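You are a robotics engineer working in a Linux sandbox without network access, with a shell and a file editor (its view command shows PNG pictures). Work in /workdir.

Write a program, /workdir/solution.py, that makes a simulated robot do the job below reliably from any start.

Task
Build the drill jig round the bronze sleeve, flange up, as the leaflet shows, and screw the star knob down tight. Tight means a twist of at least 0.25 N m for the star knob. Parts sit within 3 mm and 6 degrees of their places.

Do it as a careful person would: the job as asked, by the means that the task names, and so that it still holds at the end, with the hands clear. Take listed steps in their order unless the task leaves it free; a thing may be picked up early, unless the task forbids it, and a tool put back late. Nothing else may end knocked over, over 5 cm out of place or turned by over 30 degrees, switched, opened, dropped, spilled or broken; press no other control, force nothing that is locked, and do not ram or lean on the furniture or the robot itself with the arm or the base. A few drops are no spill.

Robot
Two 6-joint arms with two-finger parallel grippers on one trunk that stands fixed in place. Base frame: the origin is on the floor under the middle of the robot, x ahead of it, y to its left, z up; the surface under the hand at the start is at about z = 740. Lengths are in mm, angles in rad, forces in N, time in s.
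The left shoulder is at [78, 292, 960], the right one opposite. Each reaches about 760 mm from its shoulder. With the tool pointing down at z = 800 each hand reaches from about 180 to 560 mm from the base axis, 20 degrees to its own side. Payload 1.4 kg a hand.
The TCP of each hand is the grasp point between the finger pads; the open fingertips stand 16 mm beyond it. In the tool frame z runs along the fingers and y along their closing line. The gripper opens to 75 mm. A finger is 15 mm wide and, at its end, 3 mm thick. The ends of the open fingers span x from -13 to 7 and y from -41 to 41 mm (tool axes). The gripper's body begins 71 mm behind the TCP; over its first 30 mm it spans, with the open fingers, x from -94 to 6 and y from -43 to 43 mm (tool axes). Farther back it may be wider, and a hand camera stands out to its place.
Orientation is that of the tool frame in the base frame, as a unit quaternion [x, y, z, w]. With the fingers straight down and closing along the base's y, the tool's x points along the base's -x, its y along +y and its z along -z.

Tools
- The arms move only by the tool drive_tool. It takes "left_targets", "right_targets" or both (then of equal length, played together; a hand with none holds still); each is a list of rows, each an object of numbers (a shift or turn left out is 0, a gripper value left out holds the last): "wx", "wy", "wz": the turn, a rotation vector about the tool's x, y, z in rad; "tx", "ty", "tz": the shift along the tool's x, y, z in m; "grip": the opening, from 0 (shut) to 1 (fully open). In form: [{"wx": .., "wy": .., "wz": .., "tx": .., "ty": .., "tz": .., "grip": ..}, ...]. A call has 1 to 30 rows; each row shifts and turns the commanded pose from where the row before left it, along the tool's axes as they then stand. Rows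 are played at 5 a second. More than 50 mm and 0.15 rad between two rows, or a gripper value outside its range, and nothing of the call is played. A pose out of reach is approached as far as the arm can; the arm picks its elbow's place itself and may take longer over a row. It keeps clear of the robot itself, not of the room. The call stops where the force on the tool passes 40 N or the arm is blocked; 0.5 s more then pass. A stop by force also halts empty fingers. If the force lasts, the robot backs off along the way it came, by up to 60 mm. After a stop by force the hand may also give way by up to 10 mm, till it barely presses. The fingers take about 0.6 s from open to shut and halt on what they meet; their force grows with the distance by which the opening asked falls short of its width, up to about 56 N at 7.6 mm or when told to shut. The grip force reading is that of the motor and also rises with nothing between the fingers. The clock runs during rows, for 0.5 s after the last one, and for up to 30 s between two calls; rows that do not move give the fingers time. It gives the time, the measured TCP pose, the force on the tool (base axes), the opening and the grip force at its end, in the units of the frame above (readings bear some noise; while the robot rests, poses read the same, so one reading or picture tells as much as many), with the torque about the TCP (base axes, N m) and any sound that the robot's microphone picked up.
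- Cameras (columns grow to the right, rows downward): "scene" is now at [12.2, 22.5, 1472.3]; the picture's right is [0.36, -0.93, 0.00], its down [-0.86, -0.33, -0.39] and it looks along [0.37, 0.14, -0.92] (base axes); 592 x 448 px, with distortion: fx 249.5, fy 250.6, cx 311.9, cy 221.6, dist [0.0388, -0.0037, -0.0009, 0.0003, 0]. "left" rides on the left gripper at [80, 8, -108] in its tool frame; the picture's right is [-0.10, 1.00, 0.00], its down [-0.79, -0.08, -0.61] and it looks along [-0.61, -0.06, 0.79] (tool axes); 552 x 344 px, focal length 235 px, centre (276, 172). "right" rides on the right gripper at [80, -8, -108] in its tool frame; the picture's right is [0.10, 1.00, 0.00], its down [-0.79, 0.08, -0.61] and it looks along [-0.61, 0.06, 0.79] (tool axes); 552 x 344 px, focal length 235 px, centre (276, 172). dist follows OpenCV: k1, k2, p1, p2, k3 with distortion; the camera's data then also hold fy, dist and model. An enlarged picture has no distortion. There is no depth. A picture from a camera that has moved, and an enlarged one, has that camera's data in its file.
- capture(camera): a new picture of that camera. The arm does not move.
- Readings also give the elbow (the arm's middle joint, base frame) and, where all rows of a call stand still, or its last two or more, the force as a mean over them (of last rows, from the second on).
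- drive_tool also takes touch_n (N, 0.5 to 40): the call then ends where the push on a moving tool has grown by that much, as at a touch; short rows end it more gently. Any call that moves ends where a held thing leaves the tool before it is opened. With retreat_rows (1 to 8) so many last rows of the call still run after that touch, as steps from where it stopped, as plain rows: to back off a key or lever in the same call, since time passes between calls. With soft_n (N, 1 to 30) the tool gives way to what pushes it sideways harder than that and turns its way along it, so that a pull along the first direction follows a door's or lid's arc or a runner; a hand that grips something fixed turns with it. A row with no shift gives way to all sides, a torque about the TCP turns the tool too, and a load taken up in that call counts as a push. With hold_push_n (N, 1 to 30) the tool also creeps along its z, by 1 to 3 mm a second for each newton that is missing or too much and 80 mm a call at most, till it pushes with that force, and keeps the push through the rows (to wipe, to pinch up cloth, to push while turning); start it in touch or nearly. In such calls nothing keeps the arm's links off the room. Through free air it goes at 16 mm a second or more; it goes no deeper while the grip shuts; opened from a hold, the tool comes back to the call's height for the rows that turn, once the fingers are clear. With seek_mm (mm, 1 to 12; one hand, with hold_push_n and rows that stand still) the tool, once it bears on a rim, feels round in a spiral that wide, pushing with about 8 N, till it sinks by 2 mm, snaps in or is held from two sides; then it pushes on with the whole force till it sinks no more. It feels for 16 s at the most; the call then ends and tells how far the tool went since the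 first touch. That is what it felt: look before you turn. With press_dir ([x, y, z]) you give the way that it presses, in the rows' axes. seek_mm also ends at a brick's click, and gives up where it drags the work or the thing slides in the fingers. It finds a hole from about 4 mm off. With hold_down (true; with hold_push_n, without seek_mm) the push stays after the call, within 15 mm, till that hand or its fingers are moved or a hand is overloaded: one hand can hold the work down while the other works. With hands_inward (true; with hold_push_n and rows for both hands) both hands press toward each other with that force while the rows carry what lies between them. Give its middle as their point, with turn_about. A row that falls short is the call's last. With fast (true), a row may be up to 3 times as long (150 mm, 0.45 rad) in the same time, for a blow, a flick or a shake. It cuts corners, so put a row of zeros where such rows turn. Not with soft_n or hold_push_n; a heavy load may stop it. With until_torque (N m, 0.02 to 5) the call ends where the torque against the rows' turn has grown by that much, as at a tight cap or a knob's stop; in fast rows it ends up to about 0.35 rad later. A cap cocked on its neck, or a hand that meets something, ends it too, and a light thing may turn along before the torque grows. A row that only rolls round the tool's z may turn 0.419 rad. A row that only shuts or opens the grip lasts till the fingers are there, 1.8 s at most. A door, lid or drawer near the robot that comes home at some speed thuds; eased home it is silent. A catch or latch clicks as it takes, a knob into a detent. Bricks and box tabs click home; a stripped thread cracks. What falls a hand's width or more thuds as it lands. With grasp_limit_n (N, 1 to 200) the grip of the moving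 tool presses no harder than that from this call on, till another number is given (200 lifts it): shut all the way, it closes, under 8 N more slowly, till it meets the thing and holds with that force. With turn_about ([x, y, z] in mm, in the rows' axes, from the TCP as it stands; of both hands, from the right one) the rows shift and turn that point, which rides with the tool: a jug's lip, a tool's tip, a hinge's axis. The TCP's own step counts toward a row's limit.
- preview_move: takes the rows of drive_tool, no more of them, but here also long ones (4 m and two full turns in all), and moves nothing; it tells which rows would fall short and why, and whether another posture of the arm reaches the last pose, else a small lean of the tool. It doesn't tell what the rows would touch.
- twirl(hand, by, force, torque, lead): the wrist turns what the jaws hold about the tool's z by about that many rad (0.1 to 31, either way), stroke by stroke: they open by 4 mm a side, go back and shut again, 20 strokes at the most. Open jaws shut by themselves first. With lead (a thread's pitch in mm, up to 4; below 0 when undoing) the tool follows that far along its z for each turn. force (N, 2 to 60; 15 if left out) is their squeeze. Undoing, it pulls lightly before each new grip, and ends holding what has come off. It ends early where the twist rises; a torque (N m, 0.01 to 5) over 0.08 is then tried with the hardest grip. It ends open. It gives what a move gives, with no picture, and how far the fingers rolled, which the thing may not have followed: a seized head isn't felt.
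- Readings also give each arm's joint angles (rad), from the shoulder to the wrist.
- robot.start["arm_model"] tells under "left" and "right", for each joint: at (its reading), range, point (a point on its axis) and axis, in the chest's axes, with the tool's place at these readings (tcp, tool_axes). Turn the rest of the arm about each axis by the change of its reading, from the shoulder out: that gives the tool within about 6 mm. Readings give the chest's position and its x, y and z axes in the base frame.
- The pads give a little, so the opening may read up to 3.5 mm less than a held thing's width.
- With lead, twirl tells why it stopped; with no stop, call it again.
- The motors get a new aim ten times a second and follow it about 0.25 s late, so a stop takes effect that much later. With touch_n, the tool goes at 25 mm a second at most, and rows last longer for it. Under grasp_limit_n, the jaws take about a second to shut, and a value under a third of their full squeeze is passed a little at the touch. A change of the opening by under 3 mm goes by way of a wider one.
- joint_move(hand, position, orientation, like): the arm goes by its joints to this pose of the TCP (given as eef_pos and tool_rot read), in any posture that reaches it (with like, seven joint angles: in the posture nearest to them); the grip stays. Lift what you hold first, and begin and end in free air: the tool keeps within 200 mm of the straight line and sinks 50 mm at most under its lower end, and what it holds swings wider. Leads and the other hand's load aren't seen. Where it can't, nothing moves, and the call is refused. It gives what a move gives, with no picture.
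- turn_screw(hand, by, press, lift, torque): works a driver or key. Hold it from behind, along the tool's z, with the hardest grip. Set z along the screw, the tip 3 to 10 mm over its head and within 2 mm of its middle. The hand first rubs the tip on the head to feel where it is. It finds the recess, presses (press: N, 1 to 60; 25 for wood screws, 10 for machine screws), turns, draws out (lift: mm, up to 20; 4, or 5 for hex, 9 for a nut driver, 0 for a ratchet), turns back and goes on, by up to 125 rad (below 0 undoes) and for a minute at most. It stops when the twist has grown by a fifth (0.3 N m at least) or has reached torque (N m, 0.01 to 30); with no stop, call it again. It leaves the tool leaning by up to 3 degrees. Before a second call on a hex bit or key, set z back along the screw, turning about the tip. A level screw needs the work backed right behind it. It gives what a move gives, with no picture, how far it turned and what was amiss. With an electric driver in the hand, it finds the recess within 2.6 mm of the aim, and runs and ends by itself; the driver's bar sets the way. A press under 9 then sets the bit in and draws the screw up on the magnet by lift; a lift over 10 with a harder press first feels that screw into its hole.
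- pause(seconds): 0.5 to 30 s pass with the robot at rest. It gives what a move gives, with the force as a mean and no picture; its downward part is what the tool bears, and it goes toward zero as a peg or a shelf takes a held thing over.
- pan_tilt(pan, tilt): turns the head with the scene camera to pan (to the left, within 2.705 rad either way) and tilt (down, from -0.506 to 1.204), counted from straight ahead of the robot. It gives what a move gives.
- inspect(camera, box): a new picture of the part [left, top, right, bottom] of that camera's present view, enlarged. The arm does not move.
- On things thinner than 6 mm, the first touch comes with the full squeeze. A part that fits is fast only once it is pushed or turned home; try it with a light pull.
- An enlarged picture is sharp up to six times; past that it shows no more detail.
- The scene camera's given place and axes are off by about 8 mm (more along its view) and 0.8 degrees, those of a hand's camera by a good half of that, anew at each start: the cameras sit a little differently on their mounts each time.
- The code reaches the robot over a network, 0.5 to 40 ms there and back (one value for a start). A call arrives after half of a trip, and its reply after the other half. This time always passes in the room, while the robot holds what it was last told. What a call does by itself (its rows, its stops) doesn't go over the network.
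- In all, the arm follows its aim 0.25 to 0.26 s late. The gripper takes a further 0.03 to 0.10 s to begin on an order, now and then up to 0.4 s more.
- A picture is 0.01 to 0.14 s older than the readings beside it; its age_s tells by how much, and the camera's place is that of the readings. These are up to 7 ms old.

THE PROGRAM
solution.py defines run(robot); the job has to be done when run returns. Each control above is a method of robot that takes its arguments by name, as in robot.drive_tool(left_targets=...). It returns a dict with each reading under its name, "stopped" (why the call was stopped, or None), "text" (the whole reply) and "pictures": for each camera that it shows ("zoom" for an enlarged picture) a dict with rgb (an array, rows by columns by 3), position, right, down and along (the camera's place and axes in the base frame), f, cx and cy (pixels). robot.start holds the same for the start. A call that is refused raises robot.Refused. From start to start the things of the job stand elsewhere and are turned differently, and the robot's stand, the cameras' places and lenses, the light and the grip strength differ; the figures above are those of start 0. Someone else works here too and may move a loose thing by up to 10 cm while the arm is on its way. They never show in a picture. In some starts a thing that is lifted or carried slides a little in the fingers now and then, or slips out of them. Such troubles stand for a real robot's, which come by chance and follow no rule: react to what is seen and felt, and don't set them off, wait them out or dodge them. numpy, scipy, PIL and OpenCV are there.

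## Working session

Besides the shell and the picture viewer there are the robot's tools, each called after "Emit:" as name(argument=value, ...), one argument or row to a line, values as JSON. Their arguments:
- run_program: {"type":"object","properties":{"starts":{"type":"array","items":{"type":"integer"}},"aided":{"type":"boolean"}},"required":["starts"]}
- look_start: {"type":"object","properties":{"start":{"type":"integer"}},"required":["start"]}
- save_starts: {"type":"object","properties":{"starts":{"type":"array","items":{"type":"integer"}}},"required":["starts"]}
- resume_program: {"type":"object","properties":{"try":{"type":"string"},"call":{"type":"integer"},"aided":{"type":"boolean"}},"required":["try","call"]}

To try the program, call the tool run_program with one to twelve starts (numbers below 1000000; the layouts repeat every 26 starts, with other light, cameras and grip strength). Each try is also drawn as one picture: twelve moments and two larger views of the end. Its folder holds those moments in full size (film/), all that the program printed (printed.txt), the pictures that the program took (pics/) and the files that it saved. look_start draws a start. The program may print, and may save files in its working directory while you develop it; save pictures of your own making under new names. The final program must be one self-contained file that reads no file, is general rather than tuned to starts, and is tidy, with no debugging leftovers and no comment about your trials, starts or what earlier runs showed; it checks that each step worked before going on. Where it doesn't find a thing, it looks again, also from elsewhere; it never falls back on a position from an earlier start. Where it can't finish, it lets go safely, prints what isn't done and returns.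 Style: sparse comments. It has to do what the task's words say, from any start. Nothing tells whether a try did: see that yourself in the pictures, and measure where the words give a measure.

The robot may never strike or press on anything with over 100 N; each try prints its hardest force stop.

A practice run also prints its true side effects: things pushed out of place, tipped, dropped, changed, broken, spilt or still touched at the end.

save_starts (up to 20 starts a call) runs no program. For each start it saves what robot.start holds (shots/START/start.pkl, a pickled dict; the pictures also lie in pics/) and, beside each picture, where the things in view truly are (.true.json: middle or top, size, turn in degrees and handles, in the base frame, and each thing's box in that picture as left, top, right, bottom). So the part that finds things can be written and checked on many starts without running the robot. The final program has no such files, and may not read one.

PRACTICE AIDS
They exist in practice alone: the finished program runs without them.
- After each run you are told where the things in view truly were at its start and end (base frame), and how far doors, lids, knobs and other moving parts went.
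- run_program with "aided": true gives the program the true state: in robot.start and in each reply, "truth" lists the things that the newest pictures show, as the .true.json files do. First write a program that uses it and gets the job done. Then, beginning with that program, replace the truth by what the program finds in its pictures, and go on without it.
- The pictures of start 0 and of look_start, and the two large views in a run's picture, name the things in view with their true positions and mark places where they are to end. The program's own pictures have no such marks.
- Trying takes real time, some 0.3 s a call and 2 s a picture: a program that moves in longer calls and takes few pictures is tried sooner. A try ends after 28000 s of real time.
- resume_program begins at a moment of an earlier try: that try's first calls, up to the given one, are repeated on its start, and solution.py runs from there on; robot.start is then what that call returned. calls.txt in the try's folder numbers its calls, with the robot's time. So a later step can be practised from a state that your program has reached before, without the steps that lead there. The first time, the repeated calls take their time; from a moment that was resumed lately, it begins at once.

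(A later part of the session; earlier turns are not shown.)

```bash
cd /workdir/dev && cat see.py
```

```text
# Log brightness and log colour ratios (red, blue to green), all relative to the wooden table.
TINTS = {"wood": (0, 0, 0), "shade": (-0.6, 0, 0.03), "green": (-0.3, -0.34, 0.18), "black": (-0.9, -0.19, 0.35),
         "bronze": (-0.4, 0.21, -0.23), "gold": (-0.45, 0.04, -0.55), "blue": (-0.33, -0.6, 0.85),
         "steel": (-0.15, -0.18, 0.3), "red": (-0.55, 0.85, 0.19), "white": (0.18, -0.14, 0.2)}
# Per kind: its tints, the thinnest and the least of them that counts (mm, square mm), the tilts it can lie at.
Look = namedtuple("Look", "tints thinnest least tilts")
LOOKS = {"base": Look(["green"], 9, 2500, ()), "holder": Look(["white", "steel"], 25, 4000, ()),
         "plate": Look(["blue"], 5, 2000, ()), "sleeve": Look(["bronze", "gold"], 9, 900, (1.33, np.pi)),
         "knob": Look(["red"], 5, 300, (0.94, 1.57, np.pi)), "ring": Look(["black"], 4, 250, (1.57,)),
         "pillar": Look(["steel", "white"], 3, 300, (1.57, 1.36)), "collar": Look(["steel", "white", "black"], 2, 120, (1.57,)),
         "bush": Look(["gold"], 2, 40, (1.57, np.pi))}
REVERSIBLE = ("ring", "pillar", "collar")
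SCENE_DOUBT, ASTRAY = 14.0, 100.0


def yaw_of(T):
    return np.arctan2(-T[0, 1], T[1, 1])


def upright(T, z=TABLE):
    return pose(rz(yaw_of(T)), [T[0, 3], T[1, 3], z])


class Thing:
    """Something on the table; `doubt` is how many mm its place may be off."""

    def __init__(self, kind, T, shape=None):
        self.kind, self.shape, self.T, self.doubt = kind, shape or SHAPES[kind], T, SCENE_DOUBT
        self.width, self.tips, self.period = GRIPS.get(kind, (0, 0, np.pi))

    def points(self):
        return apply(self.T, self.shape.skin)

    def middle(self):
        return apply(self.T, UP * self.shape.height / 2)

    def standing(self):
        return self.T[2, 2] > 0.95

    def lying(self):
        return abs(self.T[2, 2]) < 0.95

    def level(self):
        """Its pose with the y axis level, and without the small tilt that a fit leaves."""
        axis = self.T[:3, 2]
        if self.lying():
            return pose(rz(np.arctan2(axis[1], axis[0])) @ ry(np.arccos(axis[2])), self.T[:3, 3])
        return upright(self.T, self.T[2, 3]) @ pose(ry(np.pi * (axis[2] < 0)))

    def turns(self):
        """The turns of its level frame that leave it the same to the fingers."""
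        if not self.lying():
            return [pose(rz(a)) for a in np.arange(0, 6.28, self.period or np.pi / 12)]
        ends = [np.eye(4)] + [pose(ry(np.pi), self.shape.height * UP)] * (self.kind in REVERSIBLE)
        return [end @ pose(rz(a)) for end in ends for a in (0, np.pi)]

    def gape(self, spare):
        return min(self.width + spare + 5 * (self.kind == "knob" and self.lying()), 75)


def resting(shape, xy, yaw, tilt=0.0, level=TABLE, spin=0.0):
    """The shape lying on the level with its middle over xy."""
    R = rz(yaw) @ ry(tilt) @ rz(spin)
    return pose(R, np.r_[xy - R[:2, 2] * shape.height / 2, level - (shape.skin @ R[2]).min() * bool(tilt)])


def settled(shape, T, tilt):
    """Where a part that is let go of at T comes to rest at that tilt."""
    low = apply(T, shape.skin)[:, 2].min()
    if not tilt:
        return upright(T, min(T[2, 3], low))
    return resting(shape, apply(T, UP * shape.height / 2)[:2], np.arctan2(T[1, 2], T[0, 2]), tilt, low)


def fallen_fit(pic, kind, xy, levels, radius, covers):
    """The best fit of a part that lies or stands on its head near xy."""
    shape, fits = SHAPES[kind], [Fit(np.eye(4), 0.0, 0, None)]
    for tilt in LOOKS[kind].tilts:
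        yaws = np.arange(0, 1.0 if kind == "knob" else 0.1, 0.26) if tilt == np.pi else np.arange(0, 6.2, np.pi / 12)
        yaws = yaws[:12] if kind in REVERSIBLE and tilt == 1.57 else yaws
        poses = [resting(shape, xy, a, tilt, z, np.pi / 6) for z in levels for a in yaws]
        give = 0.015 if tilt == np.pi else 0.06
        fits.append(search(pic, shape, poses, radius, [radius, radius, 6, give, give, 0.2], covers, slack=0.004))
    return max(fits, key=lambda f: f.support)


class Plan:
    """Pictures taken from one place, merged into a view straight down and sorted by tint."""

    def __init__(self, pics, low=(130, -700), high=(900, 780), scale=0.8):
        eye, self.scale = pics[0].place[:3, 3], scale
        cols, rows = (np.subtract(high, low)[::-1] / scale).astype(int)
        self.pic = Picture({"rgb": np.zeros((rows, cols, 3), np.uint8), "f": (eye[2] - TABLE) / scale,
                            "cx": (high[1] - eye[1]) / scale, "cy": (high[0] - eye[0]) / scale,
                            "right": [0, -1, 0], "down": [-1, 0, 0], "along": -UP, "position": eye})
        self.ground = self.pic.on_level(np.dstack(np.meshgrid(np.arange(cols), np.arange(rows))) + 0.5, TABLE)
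        for pic in pics:
            uv = pic.project(self.ground)
            inside = pic.inside(uv, 2)
            self.pic.rgb[inside] = cv2.remap(pic.rgb, (uv - 0.5).astype(np.float32), None, cv2.INTER_LINEAR)[inside]
        c = self.pic.channels(0.8)
        woody = c[(np.abs(c[..., 1] - 0.14) < 0.16) & (np.abs(c[..., 2] + 0.3) < 0.17)]
        c = c - (np.median(woody, 0) if len(woody) else 0)
        self.tint = np.argmin([np.square(c - np.float32(t)) @ np.float32([0.04, 1, 1]) for t in TINTS.values()], 0)

    def mask(self, *tints):
        return np.isin(self.tint, [list(TINTS).index(t) for t in tints])

    def blobs(self, mask, thinnest, least):
        """Table points of each large patch of the mask, the largest first."""
        disc = cv2.getStructuringElement(cv2.MORPH_ELLIPSE, (int(thinnest / self.scale) | 1,) * 2)
        mask = cv2.morphologyEx(mask.astype(np.uint8), cv2.MORPH_CLOSE, np.ones((3, 3), np.uint8))
        _, index, stats, _ = cv2.connectedComponentsWithStats(cv2.morphologyEx(mask, cv2.MORPH_OPEN, disc))
        order = [k for k in np.argsort(-stats[:, 4]) if k and stats[k, 4] * self.scale ** 2 > least]
        return [self.ground[index == k] for k in order[:8]]

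    def table(self):
        """The table's outline."""
        patches = self.blobs(self.mask("wood", "shade"), 9, 30000)
        if not patches:
            raise Setback("the table is not seen")
        return cv2.convexHull(np.vstack(patches)[::7, :2].astype(np.float32))

    def free(self, table, things):
        """Where the picture shows the table top, well clear of the things."""
        mask = np.zeros(self.tint.shape, np.uint8)
        cv2.fillConvexPoly(mask, self.pic.project(np.c_[table[:, 0], np.full(len(table), TABLE)]).astype(np.int32), 1)
        mask = (cv2.erode(mask, np.ones((7, 7), np.uint8)) > 0) & self.pic.rgb.any(2)
        for thing in things:
            mask &= ~self.silhouette(thing, 20.0)
        return mask

    def silhouette(self, thing, margin):
        mask, uv, back = np.zeros(self.tint.shape, bool), self.pic.project(thing.points()), inv(thing.T)
        (u0, v0), (u1, v1) = np.clip([uv.min(0) - 12 - 2 * margin, uv.max(0) + 12 + 2 * margin], 0, 4000).astype(int)
        ground = self.ground[v0:v1, u0:u1]
        hidden = thing.shape.hides(apply(back, self.pic.place[:3, 3]), apply(back, ground.reshape(-1, 3)), margin)
        mask[v0:v1, u0:u1] = hidden.reshape(ground.shape[:2])
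        return mask

    def jig_mask(self, jig, tints):
        """Where the picture shows the jig's stud, or one of its parts that has one of these tints."""
        pieces = [Thing("stud", jig.T, STUD)] + [Thing(step.kind, jig.T @ pose(p=[step.x, 0, step.seat])) for step in jig.shape.steps]
        return np.any([self.silhouette(t, 3.5) for t in pieces if t.kind == "stud" or set(tints) & set(LOOKS[t.kind].tints)], 0)

    def leaflet(self, table):
        """The stand with the leaflet, from the foot of the one large patch that is no wood."""
        shape = SHAPES["leaflet"]
        for patch in self.blobs(self.free(table, []) & ~self.mask("wood", "shade"), 60, 30000):
            if np.ptp(patch[:, 1]) > 350 and patch[:, 0].min() > 450:
                foot = patch[patch[:, 0] < patch[:, 0].min() + 90].mean(0) - [45, 0, 0]
                poses = [pose(rz(a), foot) for a in np.arange(-0.4, 0.41, 0.04)]
                return [Thing("leaflet", search(self.pic, shape, poses, 110, [30, 30, 0.01, 1e-4, 1e-4, 0.1], reach=14).T)]
        return []

    def things(self, table, known, wanted, hints, hands):
        """The wanted things (a list of kinds) that the picture shows beside the known ones; hints were seen before."""
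        free, found = self.free(table, hands + [t for t in known if t.kind == "leaflet"]), []
        masks = [(t, self.silhouette(t, 2.5)) for t in known]
        for kind, look in LOOKS.items():
            if kind not in wanted:
                continue
            earlier = [t for t in hints if t.kind == kind]
            shape = earlier[0].shape if earlier else SHAPES[kind]
            hiding = [(t.shape, t.T, 1.0) for t in known + found + hands]
            fits = [(0.1, search(self.pic, shape, [t.T], 30, [30, 30, 6, 0.01, 0.01, 0.1], hiding))
                    for t in earlier if t.doubt < ASTRAY and t.standing() and kind != "pillar"]
            for holder in [t for t in known + found if t.kind == "holder" and kind == "pillar"]:
                fits += [(0.1, search(self.pic, shape, [holder.T @ pose(p=[x, 0, 6])], 4, [3, 3, 2, 0.015, 0.015, 1e-4], hiding, 4, 1))
                         for x in HOLDER_X]
            if sum(f.support > 0.6 for _, f in fits) < wanted.count(kind):
                mask = free & self.mask(*look.tints)
                for thing, taken in masks:
                    mask &= ~(self.jig_mask(thing, look.tints) if thing.kind == "base" else taken)
                fits += [(0.0, self.fit_patch(kind, shape, patch, hiding, earlier)) for patch in self.blobs(mask, look.thinnest, look.least)
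                         if len(patch) * self.scale ** 2 < 30 * look.least]
            rated = [(self.rate(thing, fit, look.tints), bonus, thing) for bonus, fit in fits for thing in [Thing(kind, fit.T, shape)]]
            for score, bonus, thing in sorted(rated, key=lambda r: -r[0] - r[1]):
                apart = all(np.linalg.norm(thing.middle() - t.middle()) > 15 for t in known + found)
                if score > 0.5 - 0.1 * thing.lying() and apart and [t.kind for t in found].count(kind) < wanted.count(kind):
                    masks.append((thing, self.silhouette(thing, 2.5)))
                    found.append(thing)
        return found

    def rate(self, thing, fit, tints):
        """Slide the thing along the line of sight on to the table; how well edges and tints bear it out."""
        eye, low = self.pic.place[:3, 3], thing.points()[:, 2].min() - 6 * (thing.kind == "pillar" and thing.standing())
        thing.T = shifted(thing.T, (thing.T[:3, 3] - eye) * (TABLE - low) / (low - eye[2]))
        tinted = ~self.mask("wood", "shade") if thing.kind == "base" else self.mask(*tints)
        own, band = self.silhouette(thing, -1.0), self.silhouette(thing, 7.0) & ~self.silhouette(thing, 2.0)
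        contrast = (tinted & own).sum() / (own.sum() + 1) - (tinted & band).sum() / (band.sum() + 1) * (not thing.standing())
        LOG.append((thing.kind, round(fit.support, 2), fit.seen, fit.T[:3, 3].round(), round(fit.T[2, 2], 1), contrast))  #D
        return (fit.support - 0.1 * (not thing.standing())) * min(1, contrast / 0.45) * (fit.seen > 15)

    def fit_patch(self, kind, shape, patch, hiding, earlier):
        centre, (a, b), angle = cv2.minAreaRect(patch[:, :2].astype(np.float32))
        yaw = np.radians(angle + 90 * (a < b))
        height = 15 if kind == "base" else 10 if kind == "pillar" else 0.6 * shape.height
        xy = self.pic.on_level(self.pic.project(np.r_[centre, TABLE]), TABLE + height)[:2]
        yaws = {"knob": np.arange(0, 1, 0.26), "plate": yaw + np.array([0, -0.1, 0.1]), "holder": yaw + np.array([0, -0.1, 0.1]),
                "base": yaw + np.array([0, -0.15, 0.15, -0.3, 0.3])}.get(kind, [0.0])
        if kind == "base" and earlier:
            yaws = yaw_of(earlier[0].T) + np.arange(-1.5, 1.51, 0.125)
        radius = 45 if kind in ("base", "holder", "pillar") else 16
        spread = [radius, radius, 6, 0.01, 0.01, 0.2 if len(yaws) > 1 else 1e-4]
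        best = search(self.pic, shape, [resting(shape, xy, a) for a in yaws], radius, spread, hiding)
        if best.support < 0.72 or kind == "pillar":
            fallen = fallen_fit(self.pic, kind, xy, [TABLE], radius, hiding)
            best = fallen if fallen.support > best.support + 0.04 or kind == "pillar" else best
        return best
```

```bash
cd /workdir/dev && cat world.py
```

```text
class Sighting:
    def __init__(self, pic, fit, stand):
        self.joints, self.in_camera, self.stand = pic.joints, inv(pic.place) @ fit.T, stand
        cov = 2 * fit.cov + np.diag([0.8, 0.8, 0.8, 0.003, 0.003, 0.003]) ** 2
        self.weight = np.linalg.inv(np.linalg.cholesky(cov))


def clearance(T, opening, points, load=None, floor=-np.inf):
    """Room between the hand at T, with its load (shape, pose in the hand), and the points and a floor."""
    local = (points - T[:3, 3]) @ T[:3, :3]
    local = local[(local[:, 2] < 160) & (np.abs(local[:, :2]) < 150).all(1)]
    hand = hand_shape(int(opening))
    room = min(hand.distance(local), apply(T, hand.skin)[:, 2].min() - floor)
    if load:
        shape, grasp = load
        room = min(room, shape.distance(apply(inv(grasp), local)), apply(T @ grasp, shape.skin)[:, 2].min() - floor)
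    return room


class Bench:
    """The two arms and what they know of the table."""

    def __init__(self, robot):
        self.robot = robot
        self.arms = [Arm(robot, hand) for hand in SIDE]
        self.things, self.hints = [], []
        self.table = self.jig = self.busy = None
        self.done, self.slid = 0, False

    def of_kind(self, kind):
        return [t for t in self.things if t.kind == kind]

    def obstacles(self, *but):
        """Points on all things; one that has gone astray may be anywhere near."""
        around = [np.zeros(3)] + [rz(a)[:, 0] * r for r in (50, 100) for a in np.arange(0, 6.2, np.pi / 4)]
        return np.vstack([np.zeros((0, 3))] + [t.points() + d for t in self.things if t not in but
                                               for d in (around if t.doubt == ASTRAY else around[:1])])

    def covers(self, pic, arm, *but):
        out = [(t.shape, t.T, 0.5 + t.doubt / 4) for t in self.things if t not in but and t.doubt < ASTRAY]
        if arm.load and arm.load.thing not in but:
            out.append((arm.load.thing.shape, pic.tool @ arm.load.grasp, 1.0))
        return out + [(hand_shape(int(round(arm.width())), False), pic.tool, 1.0)]

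    def missing(self):
        kinds = ["base", "holder"] + [step.kind for step in STEPS[self.done:]]
        for thing in self.things:
            if thing.kind in kinds:
                kinds.remove(thing.kind)
        return kinds

    def take_stock(self, pics, **view):
        """Add the missing things that these pictures show."""
        plan = Plan(pics, **view)
        if self.table is None:
            self.table = plan.table()
        if not self.things:
            self.things = plan.leaflet(self.table) or [t for t in self.hints if t.kind == "leaflet"]
        hands = [Thing("hand", arm.pose(), hand_shape(75)) for arm in self.arms]
        LOG.clear()  #D
        for thing in plan.things(self.table, self.things, self.missing(), self.hints, hands):
            if thing.kind == "base" and self.jig:
                self.jig.T, self.jig.doubt = thing.T, thing.doubt
            self.jig = self.jig or (thing if thing.kind == "base" else None)
            self.things.append(self.jig if thing.kind == "base" else thing)
        show_stock(self, plan)  #D

    def survey(self, pan=0.1, anew=True):
        """Look over the table with the head's camera."""
        for arm in self.arms:
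            self.park(arm)
        if anew:
            self.hints, self.things = [t for t in [self.jig] if t] + [t for t in self.things if t is not self.jig], []
        self.robot.pan_tilt(pan=pan, tilt=1.0)
        whole = Picture(self.robot.capture(camera="scene")["pictures"]["scene"])
        boxes = [[10, 10, *(whole.size - 10)]] if self.table is None else []
        for x in ((160, 480), (460, 820)):
            for y in ((-600, -240), (-260, 70), (50, 380), (360, 720)):
                uv = np.clip(whole.project(box(x, y, [TABLE])), 0, whole.size)
                boxes += [[*uv.min(0), *uv.max(0)]] if np.ptp(uv, axis=0).min() > 20 else []
        self.take_stock([Picture(self.robot.inspect(camera="scene", box=[float(v) for v in b])["pictures"]["zoom"]) for b in boxes])

    def hunt(self, kind):
        """Look for a missing thing again, with the head turned and then with the hands' cameras."""
        for pan in (0.1, 0.7, -0.5):
            if not self.of_kind(kind):
                self.survey(pan, anew=False)
        for arm in self.arms:
            for bearing, reach in ((-0.6, 520), (0.0, 520), (0.6, 520), (-0.7, 330), (0.3, 330)):
                target = np.r_[arm.shoulder + reach * rz(bearing * SIDE[arm.hand])[:2, 0], TABLE]
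                q = next(self.viewpoints(arm, target, (380, 450), 50), None)
                if q is not None and not self.of_kind(kind):
                    self.switch(arm)
                    self.travel(arm, fk(arm.hand, q))
                    pics = [arm.photo([u, v, u + 290, v + 180]) for u in (0, 262) for v in (0, 110)]
                    self.take_stock(pics, low=target[:2] - 300, high=target[:2] + 300)
        if not self.of_kind(kind):
            raise Setback(f"the {kind} is nowhere to be seen")

    def switch(self, arm):
        """Only one arm works over the table at a time."""
        if self.busy not in (None, arm):
            self.park(self.busy)
            for thing in self.things:
                thing.doubt = max(thing.doubt, SCENE_DOUBT)
        self.busy = arm

    def travel(self, arm, goal):
        """Take the hand to goal on the lowest way that keeps clear of everything."""
        points, end = self.obstacles(), arm.nearest(goal)
        load = arm.load and (arm.load.thing.shape, arm.load.grasp)
        margin = 22.0 if arm.sightings else 45.0
        A, B = arm.target(), fk(arm.hand, end)

        def room(T):
            return clearance(T, max(arm.width(), arm.opening), points, load, TABLE + 12)

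        ends = [(T[:3, 3], room(T) - 1.5) for T in (A, B)]
        best = None
        for level in TABLE + np.array([0, 60, 85, 110, 140, 170, 200, 240, 280, 330]):
            up, down = (arm.line(T, shifted(T, UP * max(level - T[2, 3], 0)), 20) for T in (A, B))
            n = max(steps_between(fk(arm.hand, up[-1]), fk(arm.hand, down[-1]), 28, 0.11),
                    int(np.abs(up[-1] - down[-1]).max() / 0.1))
            path = up + list(np.linspace(up[-1], down[-1], n + 1)) + down[::-1] + [end]
            poses = [fk(arm.hand, q) for q in path]
            spare = min(room(T) - min([margin] + [r + 0.15 * np.linalg.norm(T[:3, 3] - p) for p, r in ends])
                        for U, V in zip([A] + poses, poses) for T in (blend(U, V, 0.5), V))
            spare = min(spare, min(map(arm.trunk_room, path)) + 8)
            if best is None or spare > best[0] + 0.5:
                best = spare, path
            if spare >= 0:
                break
        if best[0] < 0: print("tight travel", round(best[0], 1))  #D
        if not arm.play(best[1]) and arm.reply["stopped"]:
            raise Setback("the hand met something on its way")

    def park(self, arm):
        side = SIDE[arm.hand]
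        rest = pose(tool_axes(0.8 * side, 0.1), [215, 520 * side, 1000])
        if np.linalg.norm(arm.target()[:3, 3] - rest[:3, 3]) > 30:
            self.travel(arm, rest)

    def viewpoints(self, arm, target, distances, margin):
        """Joint angles from which the hand's camera sees the target well."""
        points = self.obstacles()
        toward = np.arctan2(*(target[:2] - arm.shoulder)[::-1])
        for distance in distances:
            for lean in np.radians([0, 12, -12, 25, 38]):
                for turn in np.radians([0, 30, -30, 60, -60, 90, -90]):
                    R = tool_axes(toward + turn, lean)
                    T = pose(R, target - R @ (MOUNT[arm.hand][:3, 3] + distance * np.array([-0.42, 0, 0.91])))
                    q = arm.solve(T, 0.08)
                    if q is not None and clearance(T, 75, points, floor=TABLE + 20) > margin:
                        yield q

    def calibrate(self, arm, base, views=6):
        """Look at the base from several sides to learn how far the arm's readings are off."""
        stand, used, lost, misses = [base.T, 60.0, 0.1], [], False, 0
        for attempt in range(views + 6):
            known = len(arm.sightings) >= 2 and not lost
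            options = []
            for distances in ((250, 300), (350, 400), (450, 520), (600, 700)):
                if len(options) < 8 and (known or distances[0] > 300):
                    options += self.viewpoints(arm, apply(base.T, 50 * UP), distances, 25 if known else 50)
            q = max(options, key=lambda q: min([np.linalg.norm((q - u) * [2, 1, 1, 1.5, 1.5, 0.8]) for u in used], default=-abs(q[5])))
            used.append(q)
            self.travel(arm, fk(arm.hand, q))
            if arm.finger_mount is None and not arm.find_fingers():
                continue
            radius = 25 if known else 140
            pic = arm.zoom(base.points(), radius * 0.7)
            covers = self.covers(pic, arm, base)[0 if known else -1:]
            turns, lifts = ((0,), (0,)) if known else ((0, -0.1, 0.1, -0.2, 0.2), (0, -15, 15, -30, 30))
            poses = [base.T @ pose(rz(a), z * UP) for a in turns for z in lifts]
            fit = search(pic, base.shape, poses, radius, [20, 20, 20, 0.08, 0.08, 0.08], covers, 12, 5)
            keep("cal", pic, base.shape, fit.T, covers)  #D
            lost = fit.support < 0.55
            if lost:
                print("cal lost", fit.support)  #D
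                misses += 1
                if misses > 2:
                    break
                continue
            arm.sightings.append(Sighting(pic, fit, stand))
            while arm.calibrate() > 7 and len(arm.sightings) > 1:
                print("dropping a sighting")  #D
                del arm.sightings[[s.stand is stand for s in arm.sightings].index(True)]
            seen = fk(arm.hand, pic.joints + arm.offsets) @ arm.mount @ inv(pic.place) @ fit.T
            base.T = upright(seen)
            print("cal", arm.hand, "%.2f" % fit.support, "worst %.1f" % arm.calibrate(), np.degrees(arm.offsets), seen[:3, 3], np.degrees(seen[:2, 2]))  #D
            if sum(s.stand is stand for s in arm.sightings) >= views:
                return stand
        arm.sightings, base.doubt = [], ASTRAY
        raise Setback("the base was not seen")

    def use(self, arm):
        """Make this the working arm; tells whether it was ready for work."""
        self.switch(arm)
        if arm.sightings:
            return True
        surveyed = self.jig.T
        stand = self.calibrate(arm, self.jig)
        D = inv(surveyed) @ self.jig.T
        if np.hypot(*D[:2, 3]) > 45 or abs(yaw_of(D)) > 0.1:
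            self.survey()
            surveyed = self.jig.T
        stand[:] = surveyed, 7.0, 0.02
        arm.calibrate()
        print("calibrated", np.degrees(arm.offsets))  #D
        self.jig.T, self.jig.doubt = upright(surveyed), SCENE_DOUBT
        return False
```

```bash
cd /workdir/dev && cat plan.py
```

```text
PINCH, NIP = np.array([1.0, 0.0, 7.0]), np.array([1.5, 0.0, 9.5])
BULK = hand_shape(75).skin[hand_shape(75).skin[:, 2] < -30]
LEANS = np.radians([10, 0, -13, 20, 28, 36, 44, 50])
ALL_LEANS = np.radians(np.arange(-178, 180, 4))
KNOB_REACH = 405.0
# lean: of the hand against the part's axis; turn: from the part's own frame, or the fixture's, to the frame as held.
Way = namedtuple("Way", "cost arm lean turn")
Move = namedtuple("Move", "cost thing arm lean turn spot")


def grasp_for(thing, lean):
    """The part's pose in the tool frame; a fallen part is taken with the very fingertips."""
    R = tool_axes(0, lean)
    if not thing.standing():
        return inv(pose(R, np.clip(thing.shape.height - 8.5, 8.5, 65) * UP - R @ NIP))
    drop = -((np.array([[7, 0, 15], [-3.7, 0, 15]]) - PINCH) @ R.T)[:, 2].min()
    return inv(pose(R, (thing.tips + drop) * UP - R @ PINCH))


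def attitude(thing, grasp, tilt):
    """Cost and pose of the held part set on the table as near that tilt as the hand's bulk allows."""
    for miss in (0, 0.05, -0.05, 0.1, -0.1, 0.15, -0.15, 0.2, -0.2) + (0.27, -0.27) * bool(tilt):
        for sense in (1, -1):
            T = resting(thing.shape, np.zeros(2), 0, sense * (tilt + miss))
            if apply(T @ inv(grasp), BULK)[:, 2].min() > TABLE + 5:
                return 10 * abs(miss), T
    return np.inf, None


def cheapest(options):
    return min((o for o in options if o and o[0] < np.inf), key=lambda o: o[0], default=None)


def off_reach(arm, xy, lean):
    """By how many mm a place is outside the range where the arm works best with that lean."""
    return np.maximum(np.abs(np.linalg.norm(xy - arm.shoulder, axis=-1) - 340 - 160 * np.clip(lean, 0, 0.6)) - 50, 0)


def swept(thing, shift):
    """The sides (normal and offset) of the area that a sliding thing passes over."""
    foot = thing.points()[:, :2]
    return ConvexHull(np.vstack([foot, foot + shift[:2]])).equations


def gap_to(area, points):
    return (points[:, :2] @ area[:, :2].T + area[:, 2]).max(1).min()


class Planner(Bench):
    """Weighs the ways to take, carry and fit the parts."""

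    def strain(self, arm, thing, places, grasp, others, fixture=None):
        """The cost of holding a part at each of these poses, infinite if the arm cannot."""
        tools, own, joints = [P @ inv(grasp) for P in places], apply(places[0], thing.shape.skin), []
        floor = TABLE if fixture else own[:, 2].min()
        if apply(tools[0], BULK)[:, 2].min() < floor + 3.5:
            return np.inf
        for T in tools:
            joints.append(arm.solve(T))
            if joints[-1] is None:
                return np.inf
        joints = np.array(joints)
        cost = 5 * max(0, 1.0 - joints[:, 2].min()) + 0.15 * np.abs(joints[:, 5]).max() ** 2
        cost += 6 * max(0, 0.12 - min((joints - Q_LOW).min(), (Q_HIGH - joints).min()))
        opening, others = thing.gape(10), others[others[:, 2] > floor + 2]
        room = min(clearance(T, opening, others) for T in tools)
        if room < 1.5 or clearance(tools[0], opening, own) < 1:
            return np.inf
        if fixture:
            points = fixture.points()
            high = points[points[:, 2] > places[0][2, 3] + thing.tips - 1]
            tight = min(clearance(T, w, high) for T in tools for w in (thing.width, opening))
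            if tight < 3.5 or clearance(tools[0], thing.width, points) < 1.5:
                return np.inf
            eye = apply(inv(fixture.T) @ tools[-1], MOUNT[arm.hand][:3, 3])
            cost += 5 * fixture.shape.hides(eye, apply(inv(fixture.T) @ places[-1], thing.shape.skin[::3]), 1.0).mean()
            cost += 0.4 * max(0, 9 - tight)
        return cost + 0.15 * max(0, 24 - room)

    def nearby(self, xy, *but):
        points = self.obstacles(*but)
        return points[np.hypot(*(points[:, :2] - xy[:2]).T) < 330]

    def best_pick(self, arm, thing, lean, shifts=None, but=()):
        T = thing.level()
        grasp, others = grasp_for(thing, lean), self.nearby(T[:3, 3], thing, *but)
        shifts = [0 * UP, (22 if thing.kind == "pillar" else 8) * UP] if shifts is None else shifts
        ways = [Way(self.strain(arm, thing, [shifted(T @ turn, d) for d in shifts], grasp, others), arm, lean, turn)
                for turn in thing.turns()]
        return min(ways, key=lambda w: w.cost)

    def best_fit(self, arm, thing, grasp, step, fixture):
        """Cost and turn of the best way to bring a held part to its seat."""
        heights = np.linspace(step.seat, step.entries[0] + 10, 2 + int((step.entries[0] - step.seat) / 40))
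        others, T = self.nearby(fixture.T[:3, 3], thing, fixture), fixture.level()
        strokes = (0, -0.5, -1.0, -1.5) if step.kind == "knob" else (0,)
        ways = []
        for yaw in np.arange(0, 6.28, np.pi if step.kind == "plate" else np.pi / 12):
            places = [T @ pose(rz(yaw + a), [step.x, 0, z]) for a in strokes for z in heights]
            cost = self.strain(arm, thing, places, grasp, others, fixture)
            if cost < np.inf and arm.solve(T @ pose(rz(yaw), [step.x, 0, look_height(step)]) @ inv(grasp)) is None:
                cost += 1.5
            ways.append((cost, pose(rz(yaw))))
        return min(ways, key=lambda w: w[0])

    def ways_to_fit(self, thing, step):
        leans = {"knob": [0.0], "pillar": LEANS, "bush": LEANS}.get(step.kind, LEANS[:5])
        if not thing.standing():
            leans = np.radians([44, 50, 58, 62, 68, -28, -34, -42, -48])
        ways, easy = [], 0.55 if step.kind == "pillar" else 0.36
        for arm in self.arms:
            for lean in leans:
                cost, turn = self.best_fit(arm, thing, grasp_for(thing, lean), step, self.jig)
                cost += abs(lean - 0.15) + 6 * np.clip(lean - easy, 0, 0.5) + 0.5 * (arm is not self.busy) + (not arm.sightings)
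                ways += [Way(cost, arm, lean, turn)] if cost < np.inf else []
        return sorted(ways, key=lambda w: w.cost)

    def spots(self, thing, arm, lean, keep_off=None):
        """Free places on the table within the arm's easy reach, each with a rough cost."""
        radius = min(np.hypot(*thing.shape.skin[:, :2].T).max(), 45)
        grid = np.array([(x, y) for x in range(270, 600, 25) for y in range(-550, 560, 25)], float)
        room = cKDTree(self.obstacles(thing)[:, :2]).query(grid)[0] - radius
        rim = np.array([cv2.pointPolygonTest(self.table, tuple(p), True) for p in grid]) - radius
        cost = off_reach(arm, grid, lean) / 50 + np.maximum(70 - room, 0) / 20
        cost += np.maximum(110 - rim, 0) / 40 + np.hypot(*(grid - thing.T[:2, 3]).T) / 500
        return [(c, p) for c, p, r, e in zip(cost, grid, room, rim) if r > 22 and e > 35
                and (keep_off is None or gap_to(keep_off, p[None]) > radius + 45)]

    def ways_to_place(self, arm, thing, grasp, attitude, spot):
        """Cost and pose of each way to set the held part on a spot."""
        others, ways = self.nearby(spot, thing), []
        for yaw in np.arange(0, 6.28, np.pi / 12):
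            T = pose(rz(yaw), [*spot, 0]) @ attitude
            cost = self.strain(arm, thing, [T, shifted(T, 22 * UP)], grasp, others)
            if cost < np.inf and thing.shape.distance(apply(inv(T), others)) > 18:
                ways.append((cost, T))
        return sorted(ways, key=lambda w: w[0])

    def best_ferry(self, thing, arms, sequels, keep_off=None, tilt=0.0):
        """The best move of a part to a spot and a tilt where one of the sequels (ways to go on) can take it."""
        picks, moves = [], []
        for lean in LEANS if thing.standing() else ALL_LEANS:
            askew, T = attitude(thing, grasp_for(thing, lean), tilt)
            for arm in arms if T is not None else ():
                way = self.best_pick(arm, thing, lean)
                slant = np.arccos(-(T @ inv(grasp_for(thing, lean)))[2, 2])
                picks.append((way.cost + askew + abs(slant - 0.15) + (not arm.sightings), way, T, slant))
        picks.sort(key=lambda p: p[0])
        best_of_each = [p for arm in arms for p in [p for p in picks if p[1].arm is arm and p[0] < np.inf][:2]]
        for picking, pick, held, slant in best_of_each:
            def rough(spot):
                return spot[0] + min((w.cost + off_reach(w.arm, spot[1], w.lean) / 40 for w in sequels), default=0)

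            for cost, spot in sorted(self.spots(thing, pick.arm, slant, keep_off), key=rough)[:6]:
                ways = self.ways_to_place(pick.arm, thing, grasp_for(thing, pick.lean), held, spot)
                for placing, T in ways[:10 if tilt or thing.kind == "plate" else 1]:
                    after = Thing(thing.kind, settled(thing.shape, T, tilt))
                    then = min((w.cost + self.best_pick(w.arm, after, w.lean, but=[thing]).cost for w in sequels[:4]), default=0)
                    moves.append(Move(3 + picking + 0.5 * cost + placing + then, thing, pick.arm, pick.lean, pick.turn, T))
        return cheapest(moves)

    def best_laying(self, thing, arms, keep_off=None):
        """The best move that leaves a fallen part lying so that it can be stood up next."""
        moves = []
        for tilt in [a for a in LOOKS[thing.kind].tilts if a < np.pi]:
            sequels = [Way(0, arm, lean, None) for arm in self.arms for lean in (tilt - 0.56, 0.84 - tilt)]
            moves.append(self.best_ferry(thing, arms, sequels, keep_off, tilt))
        return cheapest(moves)

    def best_move(self, step, thing, arms):
        """Straight to the jig if that is easy enough, else by way of a spot where the part can be taken anew."""
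        if not thing.standing() and step.kind != "pillar":
            ways = self.ways_to_fit(Thing(thing.kind, upright(thing.T)), step)
            return self.best_ferry(thing, arms, ways) or self.best_laying(thing, arms)
        ways = self.ways_to_fit(thing, step)
        move = cheapest(Move(w.cost + self.best_pick(w.arm, thing, w.lean).cost, thing, w.arm, w.lean, w.turn, None)
                        for w in ways if w.arm in arms)
        if not ways or (move and move.cost < 4 + ways[0].cost) or (step.kind == "pillar" and thing.standing()):
            return move
        if not thing.standing():
            ways = [w for w in ways if w.lean > 1.0 or w.lean < -0.7]
        return cheapest([move, ways and self.best_ferry(thing, arms, ways, tilt=np.pi / 2 * (not thing.standing()))])

    def best_clearing(self, thing, arms, area):
        return self.best_ferry(thing, arms, [], area) or (not thing.standing() and self.best_laying(thing, arms, area))

    def blockers(self, thing, shift):
        here, area = swept(thing, 0 * UP), swept(thing, shift)
        return [t for t in self.things if t is not thing and gap_to(area, t.points()) < min(18, gap_to(here, t.points()) - 2)]

    def pillars_fit(self, limit):
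        """Whether an arm can take each pillar straight to its hole, since they cannot be stood on the table."""
        pillars = [t for t in self.of_kind("pillar") if t.standing()]
        pillars.sort(key=lambda t: -min(np.hypot(*(t.T[:2, 3] - arm.shoulder)) for arm in self.arms))
        shape, moves = self.jig.shape, []
        for count, step in enumerate(STEPS):
            if pillars and step.kind == "pillar" and count >= self.done:
                self.jig.shape = built(count)
                moves.append(self.best_move(step, pillars[0], self.arms))
        self.jig.shape = shape
        return all(move and move.cost < limit for move in moves)

    def jig_in_reach(self):
        slack = 25 * (self.slid or self.done > 0)
        reach = min(np.hypot(*(self.jig.T[:2, 3] - arm.shoulder)) for arm in self.arms)
        return 230 - slack < reach < KNOB_REACH + slack and self.jig.T[0, 3] > 275 - slack and self.pillars_fit(10 + slack)

    def best_slide(self):
        """Where to slide the jig: the shift, the way to hold it and the things that are in the way."""
        jig, start, options = self.jig, self.jig.T, []
        corners = apply(start, box((-80, 80), (-45, 45), [0]))
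        for x in range(300, 480, 20):
            for y in range(-400, 401, 20):
                shift = np.array([x - start[0, 3], y - start[1, 3], 0])
                near, far = sorted(np.hypot(*([x, y] - arm.shoulder)) for arm in self.arms)
                if not 280 < near < KNOB_REACH - 20 or not 15 < np.linalg.norm(shift) < 400:
                    continue
                rim = min(cv2.pointPolygonTest(self.table, (p[0], p[1]), True) for p in corners + shift)
                blockers = self.blockers(jig, shift)
                if rim > 20 and not any(t.kind in ("holder", "pillar", "leaflet") for t in blockers):
                    room = gap_to(swept(Thing("base", shifted(start, shift)), 0 * UP), self.obstacles(jig, *blockers))
                    cost = np.linalg.norm(shift) / 100 + 2.5 * len(blockers) + max(near - 350, 0) / 40 + max(far - 540, 0) / 100
                    options.append((cost + max(35 - room, 0) / 15, shift, blockers))
        tried = []
        for _, shift, blockers in sorted(options, key=lambda o: o[0]):
            if len(tried) > 12 or any(np.linalg.norm(shift - other) < 35 for other in tried):
                continue
            tried.append(shift)
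            shifts = np.linspace(0 * UP, shift, 2 + int(np.linalg.norm(shift) / 60))
            way = cheapest(w._replace(cost=w.cost + abs(w.lean - 0.15) + (not arm.sightings)) for arm in self.arms
                           for lean in LEANS for w in [self.best_pick(arm, jig, lean, shifts, blockers)])
            jig.T, things = shifted(start, shift), self.things
            self.things = [t for t in things if t not in blockers]
            fits = way and self.pillars_fit(10)
            jig.T, self.things = start, things
            if fits:
                return shift, way, blockers
        return None
```

```bash
cd /workdir/dev && sed -n 1,260p job.py
```

```text
TIGHT = 0.55


class Load:
    """A held part and its pose in the hand."""

    def __init__(self, thing, grasp):
        self.thing, self.grasp = thing, grasp

    def tool(self, T):
        return T @ inv(self.grasp)


class Handler(Planner):
    """Takes, carries and stands things."""

    def locate(self, arm, thing, radius):
        """Find a thing within radius of its supposed place with the hand's camera."""
        pic = arm.zoom(thing.points(), 0.8 * radius + 4)
        covers = self.covers(pic, arm, thing)
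        turns = {"knob": (0, -0.26, 0.26, 0.52), "plate": (0, -0.12, 0.12), "base": (0, -0.12, 0.12), "holder": (0,)}.get(thing.kind)
        poses = [shifted(thing.level() @ pose(rz(a)), z * UP) for a in turns or (0,) for z in (0, -8, 8)]
        spread = [radius, radius, min(radius / 2, 5), 0.008, 0.008, 0.2 if turns else 1e-4]
        fit = search(pic, thing.shape, poses if radius > 10 else poses[:1], radius, spread, covers, 10)
        keep("locate " + thing.kind, pic, thing.shape, fit.T, covers)  #D
        print("  locate", thing.kind, "%.2f" % fit.support, fit.seen, fit.T[:3, 3], fit.T[:3, 3] - thing.T[:3, 3])  #D
        if fit.support < 0.5 or fit.seen < 25:
            thing.doubt = ASTRAY
            raise Setback(f"the {thing.kind} is not where it was")
        thing.T, thing.doubt = fit.T, 3.0

    def regard(self, arm, thing, lean):
        """Bring the open hand near a thing and find it; what was surveyed with it is off by as much."""
        tool = thing.level() @ pose(rz(self.best_pick(arm, thing, lean).yaw)) @ inv(grasp_for(thing, lean))
        back = 50 + thing.shape.height - thing.tips
        arm.opening = 75
        self.travel(arm, shifted(tool, -back * unit(tool[:3, 2] - 0.5 * UP)))
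        supposed, surveyed = thing.T[:3, 3], thing.doubt >= SCENE_DOUBT
        self.locate(arm, thing, 12 + 2 * thing.doubt)
        error = (thing.T[:3, 3] - supposed) * [1, 1, 0]
        for other in self.things:
            if surveyed and other.doubt >= SCENE_DOUBT and np.linalg.norm(error) < 25:
                other.T = shifted(other.T, error)

    def take_hold(self, arm, thing, way):
        """Shut the fingers on a thing; gives its pose in the hand."""
        grasp = grasp_for(thing, way.lean)

        def place(z=0.0):
            return shifted(thing.level() @ pose(rz(way.yaw)), z * UP)

        over = min(thing.shape.height - thing.tips, 42) + 10
        arm.opening = gape(thing)
        self.travel(arm, place(over) @ inv(grasp))
        arm.settle(place(over) @ inv(grasp), PINCH, 2.0, 4.0)
        self.locate(arm, thing, 6)
        arm.settle(place(9) @ inv(grasp), PINCH, 1.5, 3.0, first=1.4)
        for _ in range(3):
            arm.settle(place() @ inv(grasp), PINCH, 0.9, 1.5, first=1.2)
            self.locate(arm, thing, 4)
            miss = apply(arm.pose(), PINCH) - apply(place() @ inv(grasp), PINCH)
            print("  at grasp", miss)  #D
            if np.linalg.norm(miss) < 2.0:
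                break
        grasp = inv(arm.pose()) @ place()
        grasp[1, 3] = 0
        arm.grip(thing.width + 5)
        arm.grip(0, grasp_limit_n=200)
        print("  width", arm.width(), arm.reply[arm.hand + "_finger_force"])  #D
        if abs(arm.width() - thing.width + 1) > 4:
            arm.grip(gape(thing))
            raise Setback(f"the fingers missed the {thing.kind}")
        return grasp

    def check_hold(self, arm):
        if arm.width() < arm.load.thing.width - 6:
            raise Setback(f"the {arm.load.thing.kind} slipped out")

    def view_load(self, arm):
        """See how the held part sits in the hand."""
        self.check_hold(arm)
        thing, grasp = arm.load.thing, arm.load.grasp
        pic = arm.zoom(apply(arm.pose() @ grasp, thing.shape.skin), 7)
        covers, T = self.covers(pic, arm, thing), pic.tool @ grasp
        spread = [4, 1, 4, 0.012, 0.1, 0.03 if thing.period else 1e-4]
        fit = fit_shape(pic, thing.shape, T, spread, covers, 14, axes=T[:3, :3])
        if fit.support < 0.65:
            tilts = [nudge(T, np.array([0, 0, z, 0, a, 0]), apply(inv(grasp), PINCH))
                     for a in (-0.3, -0.15, 0, 0.15, 0.3) for z in (-8, -4, 0, 4)]
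            fit = max([fit] + [fit_shape(pic, thing.shape, U, spread, covers, 10, axes=T[:3, :3])
                               for _, U in scan(pic, thing.shape, tilts, 9, covers, 4)], key=lambda f: f.support)
        keep("load " + thing.kind, pic, thing.shape, fit.T, covers)  #D
        D = inv(T) @ fit.T  #D
        print("  load %.2f" % fit.support, fit.seen, D[:3, 3], np.degrees(rotvec(D[:3, :3])), arm.width())  #D
        if fit.support > 0.4:
            arm.load.grasp = inv(pic.tool) @ fit.T

    def pick(self, arm, thing, lean):
        """Take a part and lift it clear."""
        arm.load = Load(thing, self.take_hold(arm, thing, self.best_pick(arm, thing, lean)))
        self.things.remove(thing)
        start = arm.pose()
        arm.force_at = apply(arm.load.grasp, UP * thing.shape.height / 2)
        arm.ease(shifted(start, 3 * UP), 1.0, force=WEIGHTS[thing.kind] * UP)
        if thing.kind == "pillar":
            arm.ease(shifted(start, 22 * UP), 1.5)
        clear = fk(arm.hand, arm.nearest(shifted(start, 42 * UP)))
        arm.straight(clear, 8)
        self.check_hold(arm)
        arm.settle(clear, PINCH, 3.0, 4.0, first=1.5)
        self.view_load(arm)

    def let_go(self, arm, thing):
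        """Take the strain off the arm and open the fingers a little."""
        arm.play([arm.joints()] * 5, force=np.zeros(3))
        arm.grip(min(thing.width + 9, 75))
        arm.load = None

    def withdraw(self, arm, rise=25.0):
        arm.ease(shifted(arm.target(), rise * UP), 4.0)

    def put_down(self, arm, spot):
        """Stand the held part on the table."""
        load, thing = arm.load, arm.load.thing
        self.travel(arm, load.tool(shifted(spot, 28 * UP)))
        arm.settle(load.tool(shifted(spot, 28 * UP)), load.grasp[:3, 3], 3.0, 4.0)
        self.view_load(arm)
        height = np.inf
        for depth in (3, -5, -13, -21, -29):
            arm.ease(load.tool(shifted(spot, depth * UP)), 2.0, force=(WEIGHTS[thing.kind] - 1.5) * UP)
            self.check_hold(arm)
            before, height = height, (arm.pose() @ load.grasp)[2, 3]
            print("  down", depth, height - TABLE)  #D
            if before - height < 2.5:
                break
        else:
            raise Setback("the table was not felt")
        thing.T, thing.doubt = upright(arm.pose() @ load.grasp, (before + height) / 2), 3.0
        arm.ease(load.tool(thing.T), force=-0.5 * UP)
        self.let_go(arm, thing)
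        self.things.append(thing)
        self.withdraw(arm, thing.shape.height - thing.tips + 12)
        self.locate(arm, thing, 8)

    def slide(self, arm, way, shift):
        """Draw the jig over the table, taking part of its weight as long as the fingers hold the base itself."""
        jig = self.jig
        grasp = self.take_hold(arm, jig, way)
        start, relief = arm.pose(), 11.0 * (len(self.fitted) < 2)
        arm.force_at, pull = PINCH, 0.3 * (WEIGHTS["base"] - relief) * unit(shift)
        arm.ease(start, force=relief * UP)
        for share in np.linspace(0, 1, 2 + int(np.linalg.norm(shift) / 25))[1:]:
            goal = shifted(start, share * shift)
            moved = arm.ease(goal, 3.0, force=relief * UP + pull)
            lag = (apply(goal, PINCH) - apply(arm.pose(), PINCH))
            print("  slide", lag, pull, np.degrees(rotvec(arm.pose()[:3, :3] @ goal[:3, :3].T)), arm.width(), arm.reply[arm.hand + "_contact_force"])  #D
            pull = pull + 0.2 * lag * [1, 1, 0]
            if not moved or np.linalg.norm(pull) > 25 or arm.width() < jig.width - 6:
                break
        jig.T, jig.doubt = upright(arm.pose() @ grasp @ pose(rz(-way.yaw)), jig.T[2, 3]), 6.0
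        self.slid = True
        arm.ease(arm.pose(), force=np.zeros(3))
        self.let_go(arm, jig)
        arm.grip(gape(jig))
        self.withdraw(arm, STUD_TOP + 15 - jig.tips)
        self.locate(arm, jig, 15)


class Fitting:
    """Brings a held part to its seat on a fixture."""

    def __init__(self, job, arm, step, fixture, yaw):
        self.job, self.arm, self.step, self.fixture, self.yaw = job, arm, step, fixture, yaw
        self.load, self.thing = arm.load, arm.load.thing
        self.weight = WEIGHTS[step.kind]

    def place(self, z, dx=0.0, dy=0.0):
        return self.fixture.T @ pose(rz(self.yaw), [self.step.x, 0, 0]) @ pose(p=[dx, dy, z])

    def tool(self, z, dx=0.0, dy=0.0):
        return self.load.tool(self.place(z, dx, dy))

    def part(self):
        """The part's pose over its hole or pin."""
        return inv(self.place(0)) @ self.arm.pose() @ self.load.grasp

    def view_fixture(self, *hiding):
        fixture, arm, rough = self.fixture, self.arm, self.fixture.doubt > 2
        pic = arm.zoom(fixture.points(), 4 + fixture.doubt)
        covers, T = self.job.covers(pic, arm, fixture) + list(hiding), fixture.level()
        if not rough and len(visible_edges(pic, fixture.shape, T, covers, 4.0)[0]) < 150:
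            return pic
        if rough:
            poses = [shifted(T, z * UP) for z in (0, -5, 5)]
            fit = search(pic, fixture.shape, poses, 8 + 2 * fixture.doubt, [6, 6, 4, 0.006, 0.006, 0.04], covers, 8, 2)
        else:
            fit = fit_shape(pic, fixture.shape, T, [2, 2, 2, 0.006, 0.006, 0.02], covers, 8)
        keep("jig", pic, fixture.shape, fit.T, covers)  #D
        print("  jig %.2f" % fit.support, fit.seen, fit.T[:3, 3] - fixture.T[:3, 3], np.degrees(fit.T[:2, 2]))  #D
        if fit.support < 0.45 or fit.seen < 30:
            fixture.doubt = ASTRAY
            raise Setback(f"the {fixture.kind} is not where it was")
        fixture.T, fixture.doubt = fit.T, 2.0
        return pic

    def look(self, at_load):
        self.job.check_hold(self.arm)
        if at_load:
            self.job.view_load(self.arm)
        self.view_fixture()
        print("  part at", self.part()[:3, 3], np.degrees(rotvec(self.part()[:3, :3])))  #D
        return self.part()

    def hover(self, z, dy, within, at_load):
        for _ in range(3):
            self.arm.settle(self.tool(z, 0, dy), self.load.grasp[:3, 3], 0.6 * within, first=1.3)
            D, at_load = self.look(at_load), False
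            if np.hypot(D[0, 3], D[1, 3] - dy) < within and np.linalg.norm(rotvec(D[:3, :3])) < 0.017:
                break

    def approach(self):
        """Come to rest over the fixture; a plate stays to one side, where it does not hide the pins."""
        arm, aside = self.arm, 0
        if self.step.kind == "plate":
            aside = min((-1, 1), key=lambda k: abs(np.linalg.norm(self.tool(0, 0, 40 * k)[:2, 3] - arm.shoulder) - 330))
        over = self.tool(max(self.step.entries[0] + 20, STUD_TOP + 15 - self.thing.tips), 0, 42 * aside)
        self.fixture.doubt = max(self.fixture.doubt, 4.0)
        self.job.travel(arm, over)
        arm.settle(over, self.load.grasp[:3, 3], 3.0, 4.0)
        self.look(True)
        return aside

    def enter(self, entry, aside):
        """Get past a height where a hole has to meet a pin."""
        arm = self.arm
        within = 2.0 if entry == STUD_TOP and self.step.kind in ("ring", "sleeve") else 1.0

        def entered():
            print("  pushed", self.part()[:3, 3] - entry * UP, arm.reply[arm.hand + "_contact_force"])  #D
            self.job.check_hold(arm)
            return self.part()[2, 3] < entry - 4.5

        for attempt in range(4):
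            far = self.part()[2, 3] > entry + 25
            if far:
                arm.ease(self.tool(entry + 10), 4.0, force=self.weight * UP)
            if aside:
                self.hover(entry + 9, 30 * aside, 3.0, attempt > 0)
            self.hover(entry + 4.5, 0, within, attempt > 0 or far)
            arm.settle(self.tool(entry - 1), self.load.grasp[:3, 3], 0.8 * within, 2.5, first=1.2)
            arm.ease(self.tool(entry - 6), 0.9, force=(self.weight - 3 - attempt) * UP)
            if entered():
                return
            miss = np.clip(self.look(True)[:2, 3], -3, 3)
            if entered():
                return
            turn = np.linspace(0, 8 * np.pi, 48)
            spiral = np.minimum(turn / 3.5, 5.0)[:, None] * np.c_[np.cos(turn), np.sin(turn)] - miss
```

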